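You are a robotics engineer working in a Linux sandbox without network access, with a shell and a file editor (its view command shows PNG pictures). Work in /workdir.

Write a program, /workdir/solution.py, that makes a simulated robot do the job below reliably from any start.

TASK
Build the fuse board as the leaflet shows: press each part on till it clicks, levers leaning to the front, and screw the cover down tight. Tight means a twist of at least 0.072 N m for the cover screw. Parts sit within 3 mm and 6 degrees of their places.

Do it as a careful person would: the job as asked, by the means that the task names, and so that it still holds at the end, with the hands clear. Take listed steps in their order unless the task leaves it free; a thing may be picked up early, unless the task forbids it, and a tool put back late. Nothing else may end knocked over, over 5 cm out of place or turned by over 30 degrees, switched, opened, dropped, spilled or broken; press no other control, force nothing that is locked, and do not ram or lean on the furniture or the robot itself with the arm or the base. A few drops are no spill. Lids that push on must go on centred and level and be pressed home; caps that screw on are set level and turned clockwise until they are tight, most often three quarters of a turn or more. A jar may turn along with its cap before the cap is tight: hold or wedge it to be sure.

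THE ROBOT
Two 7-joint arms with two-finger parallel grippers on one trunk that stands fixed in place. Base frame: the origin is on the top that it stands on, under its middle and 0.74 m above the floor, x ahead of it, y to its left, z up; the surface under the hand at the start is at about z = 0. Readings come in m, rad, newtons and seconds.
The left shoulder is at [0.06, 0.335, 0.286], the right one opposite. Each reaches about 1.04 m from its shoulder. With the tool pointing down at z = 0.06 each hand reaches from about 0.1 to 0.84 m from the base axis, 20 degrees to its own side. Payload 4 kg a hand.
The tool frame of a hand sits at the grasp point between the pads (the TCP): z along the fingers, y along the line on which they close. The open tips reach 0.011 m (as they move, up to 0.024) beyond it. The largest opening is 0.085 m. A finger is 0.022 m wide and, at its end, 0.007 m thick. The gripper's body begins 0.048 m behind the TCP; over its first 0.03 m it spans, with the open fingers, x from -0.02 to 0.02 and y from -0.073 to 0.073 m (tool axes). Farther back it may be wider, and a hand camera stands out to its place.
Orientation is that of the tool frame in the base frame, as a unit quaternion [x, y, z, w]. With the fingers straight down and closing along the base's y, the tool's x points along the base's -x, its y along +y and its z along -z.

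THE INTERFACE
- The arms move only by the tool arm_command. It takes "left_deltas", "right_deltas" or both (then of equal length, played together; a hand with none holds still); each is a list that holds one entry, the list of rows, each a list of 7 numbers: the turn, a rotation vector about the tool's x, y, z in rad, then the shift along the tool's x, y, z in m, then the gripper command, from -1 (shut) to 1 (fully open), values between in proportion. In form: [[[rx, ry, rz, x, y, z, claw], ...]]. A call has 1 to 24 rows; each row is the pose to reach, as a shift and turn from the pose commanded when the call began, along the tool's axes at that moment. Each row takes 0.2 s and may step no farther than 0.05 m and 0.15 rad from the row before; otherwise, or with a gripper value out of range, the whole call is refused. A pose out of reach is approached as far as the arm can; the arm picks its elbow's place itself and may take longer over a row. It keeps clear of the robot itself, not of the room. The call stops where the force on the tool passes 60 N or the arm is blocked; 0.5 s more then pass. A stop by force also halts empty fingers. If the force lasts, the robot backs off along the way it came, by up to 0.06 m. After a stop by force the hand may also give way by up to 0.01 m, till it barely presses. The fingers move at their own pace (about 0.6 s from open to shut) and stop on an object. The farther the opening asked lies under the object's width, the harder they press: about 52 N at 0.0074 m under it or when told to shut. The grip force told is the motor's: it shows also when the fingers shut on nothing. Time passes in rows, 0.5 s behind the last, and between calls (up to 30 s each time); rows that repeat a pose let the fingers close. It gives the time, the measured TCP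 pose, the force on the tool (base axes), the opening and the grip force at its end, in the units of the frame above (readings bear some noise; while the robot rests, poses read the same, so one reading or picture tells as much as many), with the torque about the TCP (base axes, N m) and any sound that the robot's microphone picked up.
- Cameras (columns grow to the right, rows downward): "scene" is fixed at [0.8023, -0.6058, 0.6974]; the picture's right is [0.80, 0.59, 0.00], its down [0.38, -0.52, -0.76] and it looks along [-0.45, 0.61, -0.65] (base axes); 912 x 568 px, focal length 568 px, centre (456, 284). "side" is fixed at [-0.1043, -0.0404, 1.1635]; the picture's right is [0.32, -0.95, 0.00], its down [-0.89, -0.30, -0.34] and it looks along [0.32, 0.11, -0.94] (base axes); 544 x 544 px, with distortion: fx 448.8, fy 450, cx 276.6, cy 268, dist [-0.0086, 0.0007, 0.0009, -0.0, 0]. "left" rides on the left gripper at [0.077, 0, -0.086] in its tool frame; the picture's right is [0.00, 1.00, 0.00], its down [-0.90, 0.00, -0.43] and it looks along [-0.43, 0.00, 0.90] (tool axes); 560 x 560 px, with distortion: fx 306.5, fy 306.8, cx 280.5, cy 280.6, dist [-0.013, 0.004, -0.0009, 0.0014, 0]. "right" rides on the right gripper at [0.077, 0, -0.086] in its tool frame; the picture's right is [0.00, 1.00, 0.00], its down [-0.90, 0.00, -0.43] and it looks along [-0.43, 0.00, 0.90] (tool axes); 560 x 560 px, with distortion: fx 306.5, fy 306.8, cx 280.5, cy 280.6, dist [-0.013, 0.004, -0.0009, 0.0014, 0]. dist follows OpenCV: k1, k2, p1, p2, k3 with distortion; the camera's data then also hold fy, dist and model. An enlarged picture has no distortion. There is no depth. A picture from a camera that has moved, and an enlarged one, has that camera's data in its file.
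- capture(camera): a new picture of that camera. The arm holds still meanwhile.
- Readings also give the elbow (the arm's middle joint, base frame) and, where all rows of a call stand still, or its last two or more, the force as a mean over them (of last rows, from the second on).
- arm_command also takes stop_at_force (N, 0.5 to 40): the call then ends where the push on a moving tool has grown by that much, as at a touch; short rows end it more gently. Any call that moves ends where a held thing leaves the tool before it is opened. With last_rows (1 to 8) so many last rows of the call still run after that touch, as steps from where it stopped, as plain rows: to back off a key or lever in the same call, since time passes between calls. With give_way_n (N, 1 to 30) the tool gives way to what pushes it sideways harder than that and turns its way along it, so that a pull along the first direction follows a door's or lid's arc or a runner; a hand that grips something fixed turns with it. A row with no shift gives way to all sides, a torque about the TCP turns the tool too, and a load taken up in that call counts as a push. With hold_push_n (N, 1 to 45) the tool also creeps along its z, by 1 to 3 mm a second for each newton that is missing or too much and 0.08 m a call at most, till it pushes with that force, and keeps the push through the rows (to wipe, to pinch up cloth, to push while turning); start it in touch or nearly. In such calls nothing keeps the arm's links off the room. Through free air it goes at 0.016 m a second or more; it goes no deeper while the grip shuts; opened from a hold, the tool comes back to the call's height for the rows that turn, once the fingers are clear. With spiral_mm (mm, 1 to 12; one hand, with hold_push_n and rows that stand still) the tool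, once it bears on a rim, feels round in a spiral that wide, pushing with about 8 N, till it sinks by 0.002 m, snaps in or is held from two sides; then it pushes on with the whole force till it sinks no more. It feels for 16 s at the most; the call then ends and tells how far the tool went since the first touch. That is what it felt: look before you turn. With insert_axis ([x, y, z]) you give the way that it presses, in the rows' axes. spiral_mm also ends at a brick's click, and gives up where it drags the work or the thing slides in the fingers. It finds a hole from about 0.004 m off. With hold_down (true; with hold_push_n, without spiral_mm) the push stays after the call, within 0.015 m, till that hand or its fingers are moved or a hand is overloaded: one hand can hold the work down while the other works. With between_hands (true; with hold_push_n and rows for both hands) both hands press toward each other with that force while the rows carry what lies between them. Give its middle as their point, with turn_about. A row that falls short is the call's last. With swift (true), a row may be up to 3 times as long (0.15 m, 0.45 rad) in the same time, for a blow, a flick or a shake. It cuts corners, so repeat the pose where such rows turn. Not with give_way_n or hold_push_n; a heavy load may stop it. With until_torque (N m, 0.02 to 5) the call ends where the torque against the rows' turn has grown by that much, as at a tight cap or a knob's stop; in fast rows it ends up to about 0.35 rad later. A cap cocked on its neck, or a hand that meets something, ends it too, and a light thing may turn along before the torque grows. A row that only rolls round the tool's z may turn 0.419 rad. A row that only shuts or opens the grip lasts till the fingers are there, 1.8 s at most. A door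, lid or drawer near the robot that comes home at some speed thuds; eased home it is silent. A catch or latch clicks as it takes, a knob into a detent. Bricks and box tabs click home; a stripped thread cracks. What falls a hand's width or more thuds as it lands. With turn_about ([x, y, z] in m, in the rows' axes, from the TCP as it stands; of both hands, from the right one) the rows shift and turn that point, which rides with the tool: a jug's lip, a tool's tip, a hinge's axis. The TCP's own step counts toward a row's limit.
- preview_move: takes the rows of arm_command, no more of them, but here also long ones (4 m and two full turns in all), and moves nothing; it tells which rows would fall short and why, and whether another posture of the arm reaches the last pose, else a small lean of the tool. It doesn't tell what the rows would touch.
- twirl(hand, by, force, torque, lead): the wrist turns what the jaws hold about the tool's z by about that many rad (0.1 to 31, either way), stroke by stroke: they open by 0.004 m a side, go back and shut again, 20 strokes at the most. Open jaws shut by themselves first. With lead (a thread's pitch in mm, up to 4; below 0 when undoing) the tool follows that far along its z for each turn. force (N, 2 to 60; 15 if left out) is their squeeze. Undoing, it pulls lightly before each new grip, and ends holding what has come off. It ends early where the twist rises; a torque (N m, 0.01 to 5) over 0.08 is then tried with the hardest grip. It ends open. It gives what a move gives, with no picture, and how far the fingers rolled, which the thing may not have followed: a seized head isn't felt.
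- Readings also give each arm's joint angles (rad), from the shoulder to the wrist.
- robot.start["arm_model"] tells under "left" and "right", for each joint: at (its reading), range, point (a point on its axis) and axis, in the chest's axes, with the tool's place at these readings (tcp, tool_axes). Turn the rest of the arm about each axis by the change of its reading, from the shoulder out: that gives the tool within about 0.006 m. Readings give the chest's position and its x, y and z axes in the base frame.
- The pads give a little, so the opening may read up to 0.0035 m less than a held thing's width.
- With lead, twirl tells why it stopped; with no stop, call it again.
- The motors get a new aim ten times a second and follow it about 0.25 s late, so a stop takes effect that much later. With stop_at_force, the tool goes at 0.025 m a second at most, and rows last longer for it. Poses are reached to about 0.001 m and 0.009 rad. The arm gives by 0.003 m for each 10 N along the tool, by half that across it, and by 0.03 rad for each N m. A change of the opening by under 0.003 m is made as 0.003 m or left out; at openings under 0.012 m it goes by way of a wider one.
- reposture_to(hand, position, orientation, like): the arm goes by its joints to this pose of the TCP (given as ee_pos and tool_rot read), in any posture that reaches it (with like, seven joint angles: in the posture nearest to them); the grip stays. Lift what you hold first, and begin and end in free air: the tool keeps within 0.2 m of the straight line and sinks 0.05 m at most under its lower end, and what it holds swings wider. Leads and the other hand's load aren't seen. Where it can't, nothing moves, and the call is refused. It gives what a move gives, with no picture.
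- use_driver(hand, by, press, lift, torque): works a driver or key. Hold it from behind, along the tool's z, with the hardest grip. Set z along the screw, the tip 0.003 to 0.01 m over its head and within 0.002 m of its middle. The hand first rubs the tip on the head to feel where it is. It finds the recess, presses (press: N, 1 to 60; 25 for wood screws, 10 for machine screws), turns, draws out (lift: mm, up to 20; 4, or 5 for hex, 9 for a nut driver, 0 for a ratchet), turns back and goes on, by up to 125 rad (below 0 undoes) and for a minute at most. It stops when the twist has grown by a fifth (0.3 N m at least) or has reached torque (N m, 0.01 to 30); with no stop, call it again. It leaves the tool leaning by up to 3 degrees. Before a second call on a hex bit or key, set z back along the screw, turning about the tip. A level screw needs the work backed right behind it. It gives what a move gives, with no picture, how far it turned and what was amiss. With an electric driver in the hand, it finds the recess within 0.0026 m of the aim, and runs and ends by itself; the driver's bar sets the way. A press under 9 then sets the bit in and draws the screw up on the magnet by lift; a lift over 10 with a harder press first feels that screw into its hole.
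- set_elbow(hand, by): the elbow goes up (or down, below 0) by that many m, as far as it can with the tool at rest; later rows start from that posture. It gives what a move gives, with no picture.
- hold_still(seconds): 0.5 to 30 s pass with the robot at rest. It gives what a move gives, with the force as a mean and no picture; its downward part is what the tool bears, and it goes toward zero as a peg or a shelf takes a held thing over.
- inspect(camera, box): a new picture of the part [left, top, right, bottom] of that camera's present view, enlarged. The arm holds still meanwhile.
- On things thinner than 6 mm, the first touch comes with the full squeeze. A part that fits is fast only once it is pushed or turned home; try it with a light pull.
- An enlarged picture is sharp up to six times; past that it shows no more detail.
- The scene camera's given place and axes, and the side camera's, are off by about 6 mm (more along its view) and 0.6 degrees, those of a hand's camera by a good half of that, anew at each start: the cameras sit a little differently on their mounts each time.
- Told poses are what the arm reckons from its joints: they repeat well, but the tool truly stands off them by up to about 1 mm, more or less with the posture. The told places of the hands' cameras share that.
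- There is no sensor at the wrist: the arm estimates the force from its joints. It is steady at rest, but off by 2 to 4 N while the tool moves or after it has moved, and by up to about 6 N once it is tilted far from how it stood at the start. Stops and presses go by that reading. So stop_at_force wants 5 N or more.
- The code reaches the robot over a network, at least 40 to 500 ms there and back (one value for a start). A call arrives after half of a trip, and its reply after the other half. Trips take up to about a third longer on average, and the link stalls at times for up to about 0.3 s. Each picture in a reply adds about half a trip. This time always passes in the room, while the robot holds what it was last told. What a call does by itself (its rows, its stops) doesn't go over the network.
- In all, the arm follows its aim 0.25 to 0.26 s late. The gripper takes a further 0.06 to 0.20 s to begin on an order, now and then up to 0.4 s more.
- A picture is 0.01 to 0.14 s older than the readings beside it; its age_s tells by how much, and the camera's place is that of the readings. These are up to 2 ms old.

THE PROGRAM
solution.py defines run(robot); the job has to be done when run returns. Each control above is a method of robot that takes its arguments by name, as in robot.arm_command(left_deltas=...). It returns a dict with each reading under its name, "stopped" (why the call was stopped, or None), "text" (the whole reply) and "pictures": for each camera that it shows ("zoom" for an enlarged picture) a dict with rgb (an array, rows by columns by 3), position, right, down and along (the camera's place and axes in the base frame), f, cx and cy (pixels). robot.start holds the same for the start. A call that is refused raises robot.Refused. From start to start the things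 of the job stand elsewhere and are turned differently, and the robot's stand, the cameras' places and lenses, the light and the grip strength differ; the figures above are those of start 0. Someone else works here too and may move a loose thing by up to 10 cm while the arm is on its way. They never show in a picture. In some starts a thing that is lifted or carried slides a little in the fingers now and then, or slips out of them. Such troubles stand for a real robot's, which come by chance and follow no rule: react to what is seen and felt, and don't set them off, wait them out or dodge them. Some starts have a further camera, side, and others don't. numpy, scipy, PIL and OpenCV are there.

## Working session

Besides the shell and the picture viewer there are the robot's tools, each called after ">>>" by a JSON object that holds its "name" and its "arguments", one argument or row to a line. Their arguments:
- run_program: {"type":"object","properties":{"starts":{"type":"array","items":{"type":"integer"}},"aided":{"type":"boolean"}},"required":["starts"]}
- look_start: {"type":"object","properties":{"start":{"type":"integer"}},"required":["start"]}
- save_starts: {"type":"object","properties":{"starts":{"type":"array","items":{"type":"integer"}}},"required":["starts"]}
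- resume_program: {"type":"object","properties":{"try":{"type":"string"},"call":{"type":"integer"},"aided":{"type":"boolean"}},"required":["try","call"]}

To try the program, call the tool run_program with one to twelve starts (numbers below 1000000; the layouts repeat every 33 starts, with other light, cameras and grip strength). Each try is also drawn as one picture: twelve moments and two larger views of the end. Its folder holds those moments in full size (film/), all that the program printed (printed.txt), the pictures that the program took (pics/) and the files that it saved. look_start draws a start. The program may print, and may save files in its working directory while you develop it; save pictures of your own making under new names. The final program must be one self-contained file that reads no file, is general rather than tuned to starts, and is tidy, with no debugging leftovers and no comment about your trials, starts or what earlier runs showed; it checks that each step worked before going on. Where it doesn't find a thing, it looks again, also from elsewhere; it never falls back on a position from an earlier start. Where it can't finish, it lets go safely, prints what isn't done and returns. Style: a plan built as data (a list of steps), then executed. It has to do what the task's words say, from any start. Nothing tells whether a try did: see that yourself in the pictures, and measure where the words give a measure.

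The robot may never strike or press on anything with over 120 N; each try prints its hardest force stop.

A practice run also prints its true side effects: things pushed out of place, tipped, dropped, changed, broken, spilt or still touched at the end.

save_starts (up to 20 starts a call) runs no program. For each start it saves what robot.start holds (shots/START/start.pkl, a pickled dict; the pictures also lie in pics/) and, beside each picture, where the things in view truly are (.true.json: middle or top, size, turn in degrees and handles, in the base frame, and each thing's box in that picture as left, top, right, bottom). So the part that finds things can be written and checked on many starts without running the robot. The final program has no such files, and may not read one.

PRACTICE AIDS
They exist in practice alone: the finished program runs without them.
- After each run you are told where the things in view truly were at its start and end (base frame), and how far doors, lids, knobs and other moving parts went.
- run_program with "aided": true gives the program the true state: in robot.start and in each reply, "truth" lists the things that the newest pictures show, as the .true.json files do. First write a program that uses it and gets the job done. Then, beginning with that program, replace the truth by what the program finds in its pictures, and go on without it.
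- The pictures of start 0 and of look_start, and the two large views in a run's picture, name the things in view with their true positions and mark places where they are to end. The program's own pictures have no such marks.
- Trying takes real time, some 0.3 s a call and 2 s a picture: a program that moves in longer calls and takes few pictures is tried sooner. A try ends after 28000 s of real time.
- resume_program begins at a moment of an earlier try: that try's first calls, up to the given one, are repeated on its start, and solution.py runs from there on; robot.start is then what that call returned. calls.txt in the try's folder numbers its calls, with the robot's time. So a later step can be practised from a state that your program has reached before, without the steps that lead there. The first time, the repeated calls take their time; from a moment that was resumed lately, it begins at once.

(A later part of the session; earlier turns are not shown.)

```bash
cd /workdir && cat src/d_vision.py src/d_vision_search.py
```

```text
# ---------------------------------------------------------------- pictures, and fitting shapes to them

EDGE_SLOPE = 0.04
SIZE_SPREAD = 0.4 * MM              # by how much a thing may be larger or smaller than its shape
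MOUNT_SPREAD = np.array([2.5 * MM, 2.5 * MM, 4 * MM, 0.005, 0.005, 0.005])
ARM_SPREAD = np.array([0.4 * MM, 0.4 * MM, 0.4 * MM, 0.003, 0.003, 0.002])


def in_sight(eye, points, bodies):
    """Which points none of the bodies hides from eye."""
    seen = np.ones(len(points), bool)
    for shape, T in bodies:
        if seen.any():
            local = apply(inv(T), np.vstack([eye, points[seen]]))
            seen[seen] = (1 - shape.cast(local[0], local[1:])[0]) * np.linalg.norm(local[1:] - local[0], axis=1) < 1.5 * MM
    return seen


class View:
    """A picture from a hand's camera. The camera's mount is shared, so that a better one corrects old views too."""

    def __init__(self, picture, told, mount, robot=()):
        self.picture, self.told, self.mount, self.robot = picture, told, mount, robot
        self.focal = np.array([picture["f"], picture.get("fy", picture["f"])])
        self.centre = np.array([picture["cx"], picture["cy"]]) - 0.5
        self.size = np.array(picture["rgb"].shape[1::-1])

    @cached_property
    def shade(self):
        return np.log(cv2.GaussianBlur(self.picture["rgb"].astype(np.float32), (0, 0), 0.7) + 12)

    @property
    def pose(self):
        return nudge(self.told, self.mount)

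    @cached_property
    def tints(self):
        return tints(self)

    def project(self, points):
        local = apply(inv(self.pose), points)
        flat = np.clip(local[..., :2] / np.maximum(local[..., 2:], 1e-3), -1.6, 1.6)
        k1, k2, p1, p2, _ = self.picture.get("dist", np.zeros(5))
        square = (flat ** 2).sum(-1, keepdims=True)
        flat = flat * (1 + k1 * square + k2 * square ** 2 + 2 * (flat @ (p2, p1))[..., None]) + square * (p2, p1)
        return self.centre + self.focal * flat

    def grain(self, point):
        """The width of a pixel at a point."""
        return np.linalg.norm(point - self.told[:3, 3]) / self.focal[0]

    def shows(self, points, bodies=()):
        """Which points are in the picture and hidden neither by the robot nor by the given bodies."""
        uv = self.project(points)
        seen = ((uv > 3) & (uv < self.size - 4)).all(-1)
        seen[seen] = in_sight(self.pose[:3, 3], points[seen], (*self.robot, *bodies))
        return seen

    @staticmethod
    def read(image, uv):
        uv = uv.astype(np.float32)
        return cv2.remap(image, uv[..., 0], uv[..., 1], cv2.INTER_LINEAR, borderMode=cv2.BORDER_REPLICATE)

    def edges(self, shape, T, reach, bodies):
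        """For points on the shape's outline: how a motion moves them across it, and the edges that lie within reach."""
        grain = self.grain(apply(T, shape.middle))
        points, along, weight = shape.outline(apply(inv(T), self.pose[:3, 3]), max(5 * grain, shape.radius / 40))
        points, along = apply(T, points), along @ T[:3, :3].T
        seen = self.shows(points, bodies)
        if seen.sum() < 8:
            return None
        points, along = points[seen], along[seen]
        uv = self.project(points)
        motion = (self.project(points[:, None] + 1e-4 * np.eye(3)) - uv[:, None]) / 1e-4
        tangent = unit(np.einsum("ij,ijk->ik", along, motion))
        normal = tangent[:, ::-1] * (-1, 1)
        ticks = np.arange(-(far := math.ceil(max(reach / grain, 1.5) + 1)), far + 0.1, 0.5)
        across = uv[:, None] + ticks[:, None] * normal[:, None]
        profile = sum(self.read(self.shade, across + k * tangent[:, None]) for k in (-1.5, 0, 1.5)) / 3
        slope = np.linalg.norm(profile[:, 2:] - profile[:, :-2], axis=2)
        before, here, after = slope[:, :-2], slope[:, 1:-1], slope[:, 2:]
        peak = (here > before) & (here >= after)
        places = ticks[2:-2] + np.where(peak, 0.25 * (before - after) / np.minimum(before - 2 * here + after, -1e-9), 0)
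        strengths = peak * here ** 2 / (here ** 2 + EDGE_SLOPE ** 2)
        return points, np.einsum("ijk,ik->ij", motion, normal), places, strengths, weight[seen], np.full(len(uv), grain)


@dataclass
class Fit:
    pose: np.ndarray
    support: float = 0.0            # the share of the outline that has an edge under it
    doubt: np.ndarray = None        # the covariance of the shift and turn in the frame of the fit


def fit(shape, guess, views, frame, spread, reaches, bodies=()):
    """Moves a shape till its outline lies on the edges in the views. spread: how far it may shift and turn in frame."""
    move, result = np.zeros(6), Fit(guess, 0.0, np.diag(np.square(spread)))
    for reach in reaches:
        found = [e for view in views if (e := view.edges(shape, result.pose, reach, bodies))]
        if not found:
            return Fit(result.pose, 0.0, result.doubt)
        width = max(e[2].shape[1] for e in found)
        points, across, weight, grain = (np.concatenate([e[i] for e in found]) for i in (0, 1, 4, 5))
        places, strengths = (np.vstack([np.pad(e[i], ((0, 0), (0, width - e[i].shape[1]))) for e in found]) for i in (2, 3))
        swell = (across * (points - apply(result.pose, shape.middle))).sum(1) * SIZE_SPREAD / shape.radius
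        moved = nudge(frame, move * spread)
        across = across @ moved[:3, :3]
        J = np.column_stack([np.hstack([across, np.cross(apply(inv(moved), points), across)]) * spread, swell])
        step = np.zeros(7)
        for share in (0.6, 0.5, 0.4, 0.3, 0.25, 0.2, 0.15, 0.1, 0.1):
            blur = np.maximum(share * reach / grain, 0.7)
            misses = places - (J @ step)[:, None]
            pulls = strengths * np.exp(-0.5 * (misses / blur[:, None]) ** 2)
            scale = 0.25 * weight / (pulls.sum(1) + 0.15) / blur ** 2
            stiffness = J.T @ (J * (scale * pulls.sum(1))[:, None]) + np.eye(7)
            step += np.linalg.solve(stiffness, J.T @ (scale * (pulls * misses).sum(1)) - np.append(move, 0) - step)
        move += step[:6]
        tolerance = np.maximum(0.8, 0.3 * MM / grain)[:, None]
        result = Fit(nudge(frame, move * spread) @ inv(frame) @ guess,
                     np.average((strengths * np.exp(-0.5 * (misses / tolerance) ** 2)).max(1), weights=weight),
                     np.linalg.inv(stiffness)[:6, :6] * np.outer(spread, spread))
    return result


def best_fit(shape, guess, views, frame, spread, starts, bodies):
    """The best of several fits, each of which starts a step (shift and turn in frame) away from the guess."""
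    frames = [nudge(frame, step) for step in starts]
    fits = [fit(shape, moved @ inv(frame) @ guess, views, moved, spread, (3 * MM, 1.5 * MM, MM), bodies) for moved in frames]
    return max(fits, key=lambda seen: seen.support - np.dot(gap(guess @ pose(shape.middle), seen.pose @ pose(shape.middle)), (4, 0.1)))


def steps(x=(0,), y=(0,), z=(0,), pitch=(0,)):
    """All combinations of shifts in mm and of turns about y in degrees."""
    return grid(x, y, z, [0], pitch, [0]) * np.repeat([MM, DEG], 3)


def calibrate(box, sightings, mounts):
    """The place of the box and the cameras' mounts that agree best with all its sightings; mounts are changed in place."""
    def place(x):
        return box @ shift(x[0], x[1]) @ turn(Z * x[2])

    def misses(x):
        guessed = dict(zip(mounts, x[3:].reshape(-1, 6)))
        rows = [(x[3:].reshape(-1, 6) / MOUNT_SPREAD).ravel()]
        for side, told, seen, doubt in sightings:
            error = inv(place(x)) @ nudge(told, guessed[side]) @ seen
            rows.append(np.linalg.solve(np.linalg.cholesky(doubt + np.diag(ARM_SPREAD ** 2)), [*error[:3, 3], *rotvec(error)]))
        return np.concatenate(rows)

    x = least_squares(misses, np.concatenate([np.zeros(3), *mounts.values()]), loss="soft_l1", f_scale=2, x_scale=1e-3).x
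    for mount, better in zip(mounts.values(), x[3:].reshape(-1, 6)):
        mount[:] = better
    return place(x)


# ---------------------------------------------------------------- finding things on the bench

WOOD = np.array([0.17, -0.28])
HUES = {"blue": (-0.3, 0.52), "green": (-0.5, -0.46), "purple": (0.33, 0.55), "red": (0.75, -0.02), "orange": (0.56, -0.56),
        "yellow": (0.17, -0.95), "brass": (0.18, -0.7), "copper": (0.42, -0.48)}
SHADES = {"white": (0, 0, 0.2, 2), "paper": (0.03, -0.04, -0.3, 2), "grey": (0, 0, -0.15, 0.4), "steel": (0.03, -0.05, -0.1, 2),
          "dark": (0.02, -0.02, -2, -0.15), "black": (0.02, -0.02, -3, -0.05), "cream": (0.12, -0.28, 0.25, 2),
          "timber": (0.19, -0.32, 0, 0.5), "glare": (0.02, -0.08, 0.5, 3), "metal": (0.04, -0.08, -3, 3)}
BENCH = np.array([[-0.2, -0.75], [1.2, 0.9]])


def tints(view):
    """For each pixel its hue and its brightness, both against the wood around it. In shadow, all takes on more of the wood's hue."""
    def around(values, share):
        total, count = (cv2.GaussianBlur(weight * part, (0, 0), 7) + 0.02 * (weight * part).mean()
                        for weight, part in ((share + 1e-6, values), (share + 1e-6, 1)))
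        return cv2.resize(total / count, light.shape[::-1])

    hue, light = view.shade[..., [0, 2]] - view.shade[..., 1:2], view.shade.mean(2)
    hues, lights, wood = hue[::4, ::4], light[::4, ::4], np.array([0.2, -0.33])
    for width in (0.09, 0.06, 0.04):
        lit = np.exp(-0.5 * ((hues - wood) ** 2).sum(2) / width ** 2) * (lights > 4)
        wood = (np.tensordot(lit, hues, 2) + 50 * wood) / (lit.sum() + 50)
    warmth = np.clip((hues - wood) @ WOOD / (WOOD @ WOOD), -0.1, 1.2)
    wooden = np.exp(-0.5 * ((hues - wood - warmth[..., None] * WOOD) ** 2).sum(2) / 0.04 ** 2) * (lights > 3.6)
    return np.dstack([hue - wood + WOOD * (1 - around(warmth, wooden)[..., None]), light - around(lights, lit)]).astype(np.float32)


def likeness(tint, colour):
    """How much tints look like a colour, from 0 to 1."""
    if colour in HUES:
        hue = np.float32(HUES[colour])
        strength = np.clip(tint[..., :2] @ (hue / (hue @ hue)), 0.75, 2.5)
        miss = (tint[..., :2] - strength[..., None] * hue) / (0.14 * strength[..., None])
        return np.maximum(np.exp(-0.5 * (miss[..., 0] ** 2 + miss[..., 1] ** 2)), 0.5 * likeness(tint, "glare") if colour == "brass" else 0)
    red, blue, darkest, brightest = SHADES[colour]
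    miss = ((tint[..., 0] - red) ** 2 + (tint[..., 1] - blue) ** 2) / 0.11 ** 2
    return np.exp(-0.5 * (miss + ((tint[..., 2] - np.clip(tint[..., 2], darkest, brightest)) / 0.13) ** 2))


def faded(tint, colour):
    """Where glare or shadow may have made a colour into these tints."""
    return tint[..., 2] > 0.1 if colour in HUES else np.linalg.norm(tint[..., :2] - WOOD / 2, axis=-1) < 0.25


class Template:
    """How a shape looks from above in one of its resting poses: spots of colour and bits of edge."""

    def __init__(self, shape, rest, badge):
        self.shape, self.rest, self.badge = shape, rest, badge
        self.cell = (1 if shape.radius < 0.02 else 2.5 if shape.radius < 0.08 else 4 if shape.radius < 0.2 else 8) * MM
        corners = apply(rest, shape.vertices)
        self.reach = np.linalg.norm(corners[:, :2], axis=1).max()
        ticks = np.arange(-self.reach, self.reach, self.cell / 2)
        eye, targets = apply(inv(rest), Z), apply(inv(rest), grid(ticks, ticks, [0]))
        depth, face = shape.cast(eye, targets)
        self.spots = {}
        for colour in sorted(set(shape.colours[face]) & {*HUES, *SHADES}):
            mask = ((shape.colours[face] == colour) & (shape.planes[face, :3] @ rest[2, :3] > 0.4)).reshape(len(ticks), -1)
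            inward = cv2.distanceTransform(mask.astype(np.uint8), cv2.DIST_L2, 3).ravel()
            core = np.flatnonzero(inward >= max(min(2, inward.max()), 0.5))
            if len(core):
                core = np.random.default_rng(0).permutation(core)[:16]
                self.spots[colour] = eye + depth[core, None] * (targets[core] - eye)
        points, along, weight = shape.outline(eye, 2 * self.cell)
        along = along @ rest[:3, :3].T
        weight = np.cumsum(weight * np.linalg.norm(along[:, :2], axis=1))
        picks = np.searchsorted(weight, np.linspace(0, weight[-1], 50)[1:-1])
        self.rim, self.slant = points[picks], np.arctan2(along[picks, 1], along[picks, 0])

    def tone(self, T, view, bodies, familiar):
        """For each colour, the likeness of the picture at its spots that show. A familiar thing may be in bad light."""
        found = {}
        for colour, spots in self.spots.items():
            seen = view.shows(spots := apply(T, spots), [(self.shape, T), *bodies])
            if seen.any():
                tint = view.read(view.tints, view.project(spots[seen])[None])[0]
                found[colour] = np.maximum(likeness(tint, colour), 0.4 * familiar * faded(tint, colour))
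        return found


class Plan:
    """A view redrawn from straight above, for any height over the bench."""

    def __init__(self, view, cell, middle, span, bodies):
        self.view, self.cell, self.layers, self.maps = view, cell, {}, {}
        self.corner, self.size = middle[:2] - span, np.full(2, 4 * math.ceil(span / cell / 2))
        blur = 0.3 * cell / view.grain(middle)
        self.tints, self.shade = (cv2.GaussianBlur(image, (0, 0), blur) for image in (view.tints, view.shade))
        self.vacant = self.spread(lambda points: np.all([shape.beyond(apply(inv(T), points)) > 0 for shape, T in bodies]
                                                        + [np.ones(len(points))], axis=0), 5 * MM) > 0.5

    def spread(self, function, height):
        """A smooth function of points, over the whole plan."""
        ticks = (np.arange(self.size[0] // 4) * 4 + 1.5) * self.cell
        values = function(grid(self.corner[0] + ticks, self.corner[1] + ticks, [height]))
        return cv2.resize(values.reshape(len(ticks), len(ticks), -1).astype(np.float32), None, fx=4, fy=4)

    def layer(self, level):
        if level not in self.layers:
            uv, seen = (self.spread(function, level * self.cell) for function in (self.view.project, self.view.shows))
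            shade = self.view.read(self.shade, uv)
            dx, dy = (cv2.Sobel(shade, -1, *order, scale=1 / 8) for order in ((0, 1), (1, 0)))
            xx, yy, xy = (cv2.transform(a * b, np.ones((1, 3))) for a, b in ((dx, dx), (dy, dy), (dx, dy)))
            total = xx + yy + 4 * EDGE_SLOPE ** 2
            self.layers[level] = self.view.read(self.tints, uv), (yy - xx) / total, -2 * xy / total, seen > 0.9
        return self.layers[level]

    def evidence(self, level, feature, border):
        """A map, from 0 to 255, for a colour or for edges of one slant, given in eighths of a half turn."""
        if (key := (level, feature, border)) not in self.maps:
            tint, straight, skew, seen = self.layer(level)
            value = likeness(tint, feature) if isinstance(feature, str) else \
                straight * math.cos(feature * math.pi / 4) + skew * math.sin(feature * math.pi / 4)
            self.maps[key] = np.pad((255 * np.where(seen, value, 0.25)).astype(np.int16), border, constant_values=64)
        return self.maps[key]

    def search(self, template, count):
        """The likeliest poses of a template."""
        border = 16 * math.ceil(template.reach / self.cell / 16 + 0.1)
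        yaws = np.linspace(0, 2 * math.pi, 4 * math.ceil(template.reach / self.cell * 0.8), endpoint=False)

        def total(points, features, T):
            cells = np.round(apply(T, points) / self.cell).astype(int)
            added = np.zeros(self.size, np.int16)
            for (i, j, level), feature in zip(cells, features):
                added += self.evidence(level, feature, border)[border + i:, border + j:][:self.size[0], :self.size[1]]
            return added * np.float32(1 / 255 / len(cells))

        scores = []
        for yaw in yaws:
            T = turn(Z * yaw) @ template.rest
            colour = sum(total(spots, itertools.repeat(colour), T) for colour, spots in template.spots.items())
            slants = np.round((template.slant + yaw) * 8 / math.pi).astype(int) % 8
            scores.append(colour / len(template.spots) + 1.5 * total(template.rim, slants, T))
        scores, poses, clear = np.array(scores) * self.vacant, [], max(3, int(0.3 * template.reach / self.cell))
        for _ in range(count):
            k, i, j = np.unravel_index(scores.argmax(), scores.shape)
            if scores[k, i, j] < 0.75:
                break
            poses.append(shift(*self.corner + self.cell * np.array([i, j])) @ turn(Z * yaws[k]) @ template.rest)
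            scores[np.abs(wrap(yaws - yaws[k])) < 0.6, max(i - clear, 0):i + clear + 1, max(j - clear, 0):j + clear + 1] = 0
        return poses


@dataclass
class Sighting:
    grade: float
    pose: np.ndarray
    template: Template
    shown: float


def examine(template, guess, views, bodies, reach=3 * MM, familiar=True):
    """Fits a thing that rests on the bench to the views that show it, and grades how well they bear it out."""
    middle = apply(guess, template.shape.middle)
    shown = [view.shows(apply(guess, template.rim[::3]), bodies).mean() for view in views]
    ranks = np.argsort([-share ** 2 / view.grain(middle) for share, view in zip(shown, views)])[:3]
    views = [views[i] for i in ranks if shown[i] > max(0.2, 0.6 * max(shown))]
    spread = np.array([reach, reach, 0, 0, 0, reach / template.shape.radius])
    result = fit(template.shape, guess, views, pose(middle), spread, (reach, reach / 2), bodies)
    tones = [template.tone(result.pose, view, bodies, familiar) for view in views]
    means = {colour: np.concatenate(values).mean() + 0.03
             for colour in template.spots if (values := [each[colour] for each in tones if colour in each])}
    tone = math.prod(means.values()) ** (1 / len(means)) if means else 0.0
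    if template.badge in template.spots:
        tone *= math.sqrt(means.get(template.badge, 0.6 if familiar else 0.1))
    return Sighting(result.support * math.sqrt(tone), result.pose, template, max(shown))
```

```bash
cd /workdir && cat src/e_things.py src/j_hands.py
```

```text
# ---------------------------------------------------------------- the things, how they lie and how they can be held

UPRIGHT = np.eye(4)
HALF_TURN = turn(Z * math.pi)
ROUND = [turn(Z * angle * DEG) for angle in range(0, 360, 15)]


@dataclass
class Grip:
    pose: np.ndarray                # the tool in the frame of the thing
    width: int                      # mm between the pads when they hold
    ready: int                      # mm between them before and after
    cost: float


@dataclass(eq=False)
class Thing:
    name: str
    shape: Shape
    rests: list                     # the ways in which it usually lies on the bench
    grips: list = field(default_factory=list)
    tumbles: list = ()              # the ways in which it may lie after a fall
    badge: str = None               # the colour that tells it from its likes
    bulk: Shape = None              # what to keep clear of, where that is more than its shape
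    mass: float = 0.0               # kg, where it matters
    pose: np.ndarray = None
    loose: bool = True
    part: bool = True               # of the fuse board, so that it needn't stay where it is
    seen: Sighting = None           # how it was last found on the bench
    home: np.ndarray = None         # where it lay when it was first picked up
    nest: tuple = None              # the thing in which it stands, and its pose in that

    @cached_property
    def templates(self):
        return [Template(self.shape, rest, self.badge) for rest in (*self.rests, *self.tumbles)]

    def template_at(self, at):
        """The template for the way up that the thing has at a pose, or None."""
        return next((template for template in self.templates if at[2, :3] @ template.rest[2, :3] > 0.9), None)

    def reversed(self, at):
        """A pose with front and back swapped."""
        return at @ pose(self.shape.middle) @ HALF_TURN @ pose(-self.shape.middle)

    @property
    def small(self):
        """Whether it shows well only in enlarged pictures."""
        return self.shape.radius < 0.02

    @property
    def middle(self):
        return apply(self.pose, self.shape.middle)


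def grips(tip, closing, approach, leans, width, spare, cost=0.0):
    """Grips whose fingertips reach down to tip (mm), leaning both ways about the closing axis, the camera on either side."""
    found = []
    for lean, k in itertools.product(sorted({*leans, *(-lean for lean in leans)}), (1, -1)):
        z = spin(closing, lean * DEG) @ approach
        aside = z - (z @ approach) * approach
        place = tip + 12 * aside - 9.5 * np.linalg.norm(aside) * approach - fingertip(width) * z
        found.append(Grip(pose(place * MM, np.column_stack([np.cross(k * closing, z), k * closing, z])),
                          width, width + spare, cost + (lean / 50) ** 2))
    return found


def lying(shape, axis, degrees):
    """The pose of a shape that is tipped about an axis and lies on the bench, its middle over the origin."""
    tipped = turn(axis * degrees * DEG) @ pose(-shape.middle)
    return raised(tipped, -shape.lowest(tipped))


def module(name, colour):
    shape, width = module_shape(colour), SLOTS[colour][1]
    nose = [grip for x in (0, -6, 6) for grip in grips((x, 0, 52.5), Y, -Z, range(0, 91, 15), 45, 15, abs(x) / 20)]
    sides = [grip for approach in spin(X, np.arange(8) * 45 * DEG) @ Z
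             for grip in grips((0, 0, 36) + 5 * approach, X, approach, (0,), width * PITCH, 15, 1.5)]
    ends = [grip for y in (-35, 35) for k in (-1, 1) for grip in grips((k * (shape.high[0] / MM - 4), y, 25), Z, k * X, (0,), 50, 15, 2.5)]
    flat, endwise = ([lying(shape, axis, k * 90) for k in (-1, 1)] for axis in (Y, X))
    rests, tumbles = ([UPRIGHT, *flat], endwise) if width > 1 else ([UPRIGHT], flat + endwise)
    return Thing(name, shape, rests, nose + sides + ends, tumbles, colour)


def bar(name, colour):
    shape = bar_shape(colour)
    brass = [grip for x in (0, -8, 8, -16, 16) for grip in grips((x, 0, 18.3), Y, -Z, (0, 15), 9, 20, abs(x) / 30)]
    side = [grip for x in (-28, 28) for k in (-1, 1) for grip in grips((x, -5.5 * k, 12.2), Z, -k * Y, (0, 20, 40), 25, 20)]
    base = [grip for x in (-26, 26) for grip in grips((x, 0, 11), Y, Z, (0, 20), 16, 18, 1)]
    return Thing(name, shape, [lying(shape, X, 90)], brass + side + base, [UPRIGHT, lying(shape, X, 180)], colour)


def busbar():
    shape = busbar_shape()
    top = [grip for x in (0, -18, 18) for grip in grips((x, -9.85, 11), Y, -Z, (0, 15, 30, 42, 53, 62), 10, 10, abs(x) / 20)]
    edge = [grip for x in (-36, 36) for grip in grips((x, -12.5, 9.5), Z, -Y, (0, 20), 19, 16, 1)]
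    under = [grip for x in (-36, 36) for grip in grips((x, -9.85, 6.5), Y, Z, (0, 20), 10, 10, 1)]
    return Thing("busbar", shape, [UPRIGHT], top + edge + under, [lying(shape, X, 90), lying(shape, X, 180)])


def cover():
    rim = [grip for x in (0, -20, 20) for grip in grips((x, RAIL_Y, 39), Y, -Z, range(0, 61, 15), 56, 18, abs(x) / 20)]
    return Thing("cover", cover_shape(), [UPRIGHT], rim, mass=0.42)


def screw(name, holder, x):
    shape = screw_shape()
    head = [replace(grip, pose=spun @ grip.pose) for spun in ROUND[:12] for grip in grips((0, 0, 14), Y, -Z, (0, 15, 30, 45), 9, 13)]
    aslant = [grip for spare in (13, 5) for grip in grips((-2, 0, 18), Y, -X, (35, 45, 55, 65), 9, spare, 2 - spare / 13)]
    return Thing(name, shape, [], head + aslant, [lying(shape, -Y, 83), UPRIGHT], nest=(holder, shift(x * MM, 0, 6 * MM)))


def driver():
    across = [replace(grip, pose=turn(Z * roll * DEG) @ grip.pose) for roll in (0, -10, 10, -20, 20)
              for grip in grips((abs(roll) / 4 - 8, 0, 116), Y, -X, (0, 20, 40), 26, 11, abs(roll) / 25)]
    behind = grips((0, 0, 148), Y, -Z, (0,), 33, 22)
    rest = shift(z=11.5 * MM) @ turn(-Y * 86 * DEG) @ shift(z=-102 * MM)
    return Thing("screwdriver", driver_shape(), [rest], across + behind, part=False)


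# ---------------------------------------------------------------- taking, passing on and setting down

TOUCH = 9                           # newtons by which the push grows when the hand meets something


class Hands:
    """Gets a thing into the grip that its berth calls for."""

    def __init__(self, planner, pilot, scout):
        self.planner, self.pilot, self.scout = planner, pilot, scout

    def holder(self, thing):
        return next((arm for arm in self.planner.arms if arm.load is thing), None)

    def arrive(self, arm, path, alone=True):
        """Brings the tool to the start of a short path that it has to follow next."""
        if not self.pilot.travel(arm, path[0], path, alone):
            raise Snag(f"no route for the {arm.side} arm")

    def see_load(self, arm):
        """Looks at what a hand holds. Gives the view, and whether the thing could be made out in it."""
        thing, before = arm.load, arm.load.middle
        if not arm.grips(arm.grip):
            raise Snag(f"the {thing.name} is no longer held as it was")
        view = self.scout.look(arm)
        support = 1 if thing.small else self.scout.sense_load(arm, view)
        return view, support > (0.45 if np.linalg.norm(thing.middle - before) < 6 * MM else 0.58)

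    def check_load(self, arm):
        """The same in free air, where a thing that can't be made out is laid down to be taken anew. Gives the view."""
        thing, (view, clear) = arm.load, self.see_load(arm)
        if not clear:
            arm.play([arm.pose] * 2)
            if arm.grips(arm.grip):
                self.lay_down(arm)
                self.scout.search(thing)
            raise Snag(f"the {thing.name} can't be made out in the hand")
        return view

    def approach(self, thing, holds):
        """Brings a hand over a thing for the first of the (arm, grip) that has a route, and gives that pair or None."""
        for arm, grip in itertools.islice(holds, 6):
            path, arm.claw = descent(thing.pose @ grip.pose), grip.ready
            if self.pilot.travel(arm, path[0], path):
                return arm, grip
        return None

    def pick(self, thing, arm, grip):
        """Takes the thing over which the hand hovers."""
        for _ in range(3):
            before = thing.pose
            if not self.scout.respot(arm, thing):
                self.scout.search(thing)
            distance, angle = gap(before, thing.pose)
            tool = thing.pose @ grip.pose
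            if gap(arm.pose, raised(tool, HOVER))[0] > 0.02 or angle > 0.3 or self.planner.fits(arm, thing, thing.pose, grip) == math.inf:
                raise Snag(f"the {thing.name} is not as it was")
            arm.go(raised(tool, HOVER))
            if distance < 5 * MM:
                break
        if arm.feel(tool, TOUCH) and arm.pose[2, 3] > tool[2, 3] + 2.5 * MM:
            arm.go(raised(tool, HOVER))
            raise Snag(f"the hand met something over the {thing.name}")
        arm.set_claw(0)
        if not arm.grips(grip):
            width = arm.opening
            arm.set_claw(max(grip.ready, width + SLACK))
            arm.go(raised(tool, HOVER))
            self.scout.search(thing)
            raise Snag(f"the fingers shut to {width:.0f} mm at the {thing.name}")
        place = thing.pose
        arm.hold(thing, grip)
        if stopped := arm.play(line(arm.pose, raised(arm.pose, HOVER), 0.012)):
            if arm.grips(grip):
                arm.feel(tool, TOUCH)
                self.let_go(arm, grip.ready, place)
            raise Snag(f"the {thing.name} wasn't lifted: {stopped}")
        thing.nest, thing.home = None, place if thing.home is None else thing.home
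        self.check_load(arm)

    def let_go(self, arm, opening, at):
        """Leaves the held thing at a pose, and rises clear of it."""
        thing = arm.load
        arm.hold(None, None)
        thing.pose = at
        arm.set_claw(opening)
        arm.rise(HOVER)

    def set_down(self, arm, at):
        """Sets the held thing on the bench."""
        thing = arm.load
        self.arrive(arm, descent(at @ arm.grip.pose))
        self.scout.review(self.check_load(arm), thing)
        tool = at @ arm.grip.pose
        if not self.scout.vacant(thing, at) or gripper_shape(arm.grip.width).lowest(tool) < 0:
            raise Snag(f"the {thing.name} can't be set down as planned")
        arm.go(raised(tool, HOVER))
        resting = arm.force
        if not arm.feel(raised(tool, 6 * MM), TOUCH):
            arm.feel(raised(tool, -3 * MM), 5, 1.2 * MM)
        if arm.pose[2, 3] > tool[2, 3] + 5 * MM:
            arm.go(raised(tool, HOVER))
            raise Snag(f"something is under the {thing.name}")
        arm.ease(resting)
        self.let_go(arm, arm.grip.ready, at)
        if not self.scout.respot(arm, thing):
            self.scout.search(thing)

    def sink(self, arm, tool):
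        """Goes down toward a pose till what the hand holds touches something, and leaves it there."""
        resting = arm.force
        arm.feel(tool, 6)
        arm.ease(resting)
        self.let_go(arm, FULL_OPENING, arm.load.pose)

    def lay_down(self, arm):
        """Lowers what a hand holds, however it sits there, till it touches a free part of the bench, and lets go."""
        thing = arm.load
        for tool in itertools.islice(self.planner.clearings(arm), 5):
            top = raised(tool, thing.shape.radius + HOVER)
            if np.allclose(tool[:2], arm.pose[:2]) or self.pilot.travel(arm, top, through([top, tool])):
                return self.sink(arm, tool)
        raise Stuck(f"there is no place to set the {thing.name} down")

    def hand_over(self, giver, meeting):
        thing, taker, grip = giver.load, self.planner.other(giver), meeting.grip
        self.arrive(giver, advance(meeting.pose @ giver.grip.pose)[::-1])
        taker.claw = grip.ready
        self.arrive(taker, advance(thing.pose @ grip.pose), alone=False)
        giver.play([giver.pose])
        self.check_load(giver)
        if not self.planner.compatible(giver.grip, grip, 2 * SNUG):
            raise Snag(f"the {thing.name} has slid too far to be handed over")
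        frame, starts = pose(thing.middle, taker.pose[:3, :3]), steps(x=(-3.5, 0, 3.5), y=(-3, 0, 3))
        seen = best_fit(thing.shape, thing.pose, [self.scout.look(taker)], frame, np.repeat([1.5 * MM, 0.01], 3), starts, ())
        tool = seen.pose @ grip.pose
        taker.go(clear := tool @ shift(z=-STANDOFF))
        if not taker.feel(tool, TOUCH):
            taker.set_claw(0)
        if taker.claw or not taker.grips(grip):
            taker.set_claw(grip.ready)
            taker.go(clear)
            raise Snag(f"the {taker.side} hand didn't get hold of the {thing.name}")
        giver.set_claw(giver.grip.ready)
        giver.hold(None, None)
        taker.hold(thing, grip)
        giver.go(giver.pose @ shift(z=-STANDOFF), 0.015)

    def make_way(self, thing):
        """Moves a part that keeps the hands from a thing to a free place. Tells whether there was one that could be moved."""
        planner = self.planner
        for blocker, reserved in planner.blockers(thing):
            everyway = planner.everyway(blocker)
            holds = ((arm, grip) for arm, grip, _ in itertools.islice(planner.holds(blocker, blocker.pose, everyway), 10)
                     if not resting_grip(blocker, grip) or planner.stopover(arm, blocker, grip, everyway, reserved) is not None)
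            if hold := self.approach(blocker, holds):
                self.pick(blocker, *hold)
                self.put_aside(hold[0], reserved)
                return True
        return False

    def put_aside(self, arm, reserved=()):
        planner, thing = self.planner, arm.load
        everyway = planner.everyway(thing)
        if not resting_grip(thing, arm.grip):
            if meeting := planner.meeting(arm, thing, arm.grip, [hold for hold in everyway if resting_grip(thing, hold[1])]):
                self.hand_over(arm, meeting)
                arm = planner.other(arm)
        if (at := planner.stopover(arm, thing, arm.grip, everyway, reserved)) is not None:
            return self.set_down(arm, at)
        self.lay_down(arm)
        self.scout.search(thing)

    def bring(self, thing, berth):
        """Ends with the thing held over its berth. Gives the arm, and the pose that the thing is to get."""
        planner = self.planner
        for arm in planner.arms:
            if arm.load not in (None, thing):
                self.put_aside(arm)
        finishers, spare = planner.finishers(thing, berth), replace(berth, poses=berth.spares)
        for _ in range(12):
            if not (arm := self.holder(thing)):
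                if hold := self.approach(thing, planner.first_holds(thing, finishers)):
                    self.pick(thing, *hold)
                elif not self.make_way(thing):
                    planner.care = max(planner.care - 0.3, 0.4)
                    self.scout.search(thing)
                    raise Snag(f"no way to take the {thing.name} is found")
            elif docking := planner.docking(arm, thing, arm.grip, berth) or planner.docking(arm, thing, arm.grip, spare):
                self.arrive(arm, berth.path(docking[1], arm.grip))
                self.check_load(arm)
                if planner.docking(arm, thing, arm.grip, replace(berth, poses=[docking[1]])):
                    return arm, docking[1]
            elif meeting := planner.meeting(arm, thing, arm.grip, finishers):
                self.hand_over(arm, meeting)
            elif (at := planner.stopover(arm, thing, arm.grip, finishers)) is not None \
                    or (at := planner.stopover(arm, thing, arm.grip, planner.passers(thing, finishers))) is not None:
                self.set_down(arm, at)
            else:
                self.put_aside(arm)
        raise Snag(f"the {thing.name} doesn't get into a good grip")

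    def take_stock(self):
        """After a snag: notes where it came, and finds out whether what was held still is."""
        for arm in self.planner.arms:
            if arm.errand is not None:
                arm.shunned.append((arm.errand, SETBACK))
        for arm in self.planner.arms:
            arm.play([arm.pose] * 2)
            if (thing := arm.load) and not arm.grips(arm.grip):
                if arm.opening > 3:
                    self.lay_down(arm)
                arm.hold(None, None)
                arm.set_claw(FULL_OPENING)
                self.scout.search(thing)
        for thing in self.planner.things:
            if thing.pose is None and self.planner.bench is not None:
                self.scout.search(thing)
```

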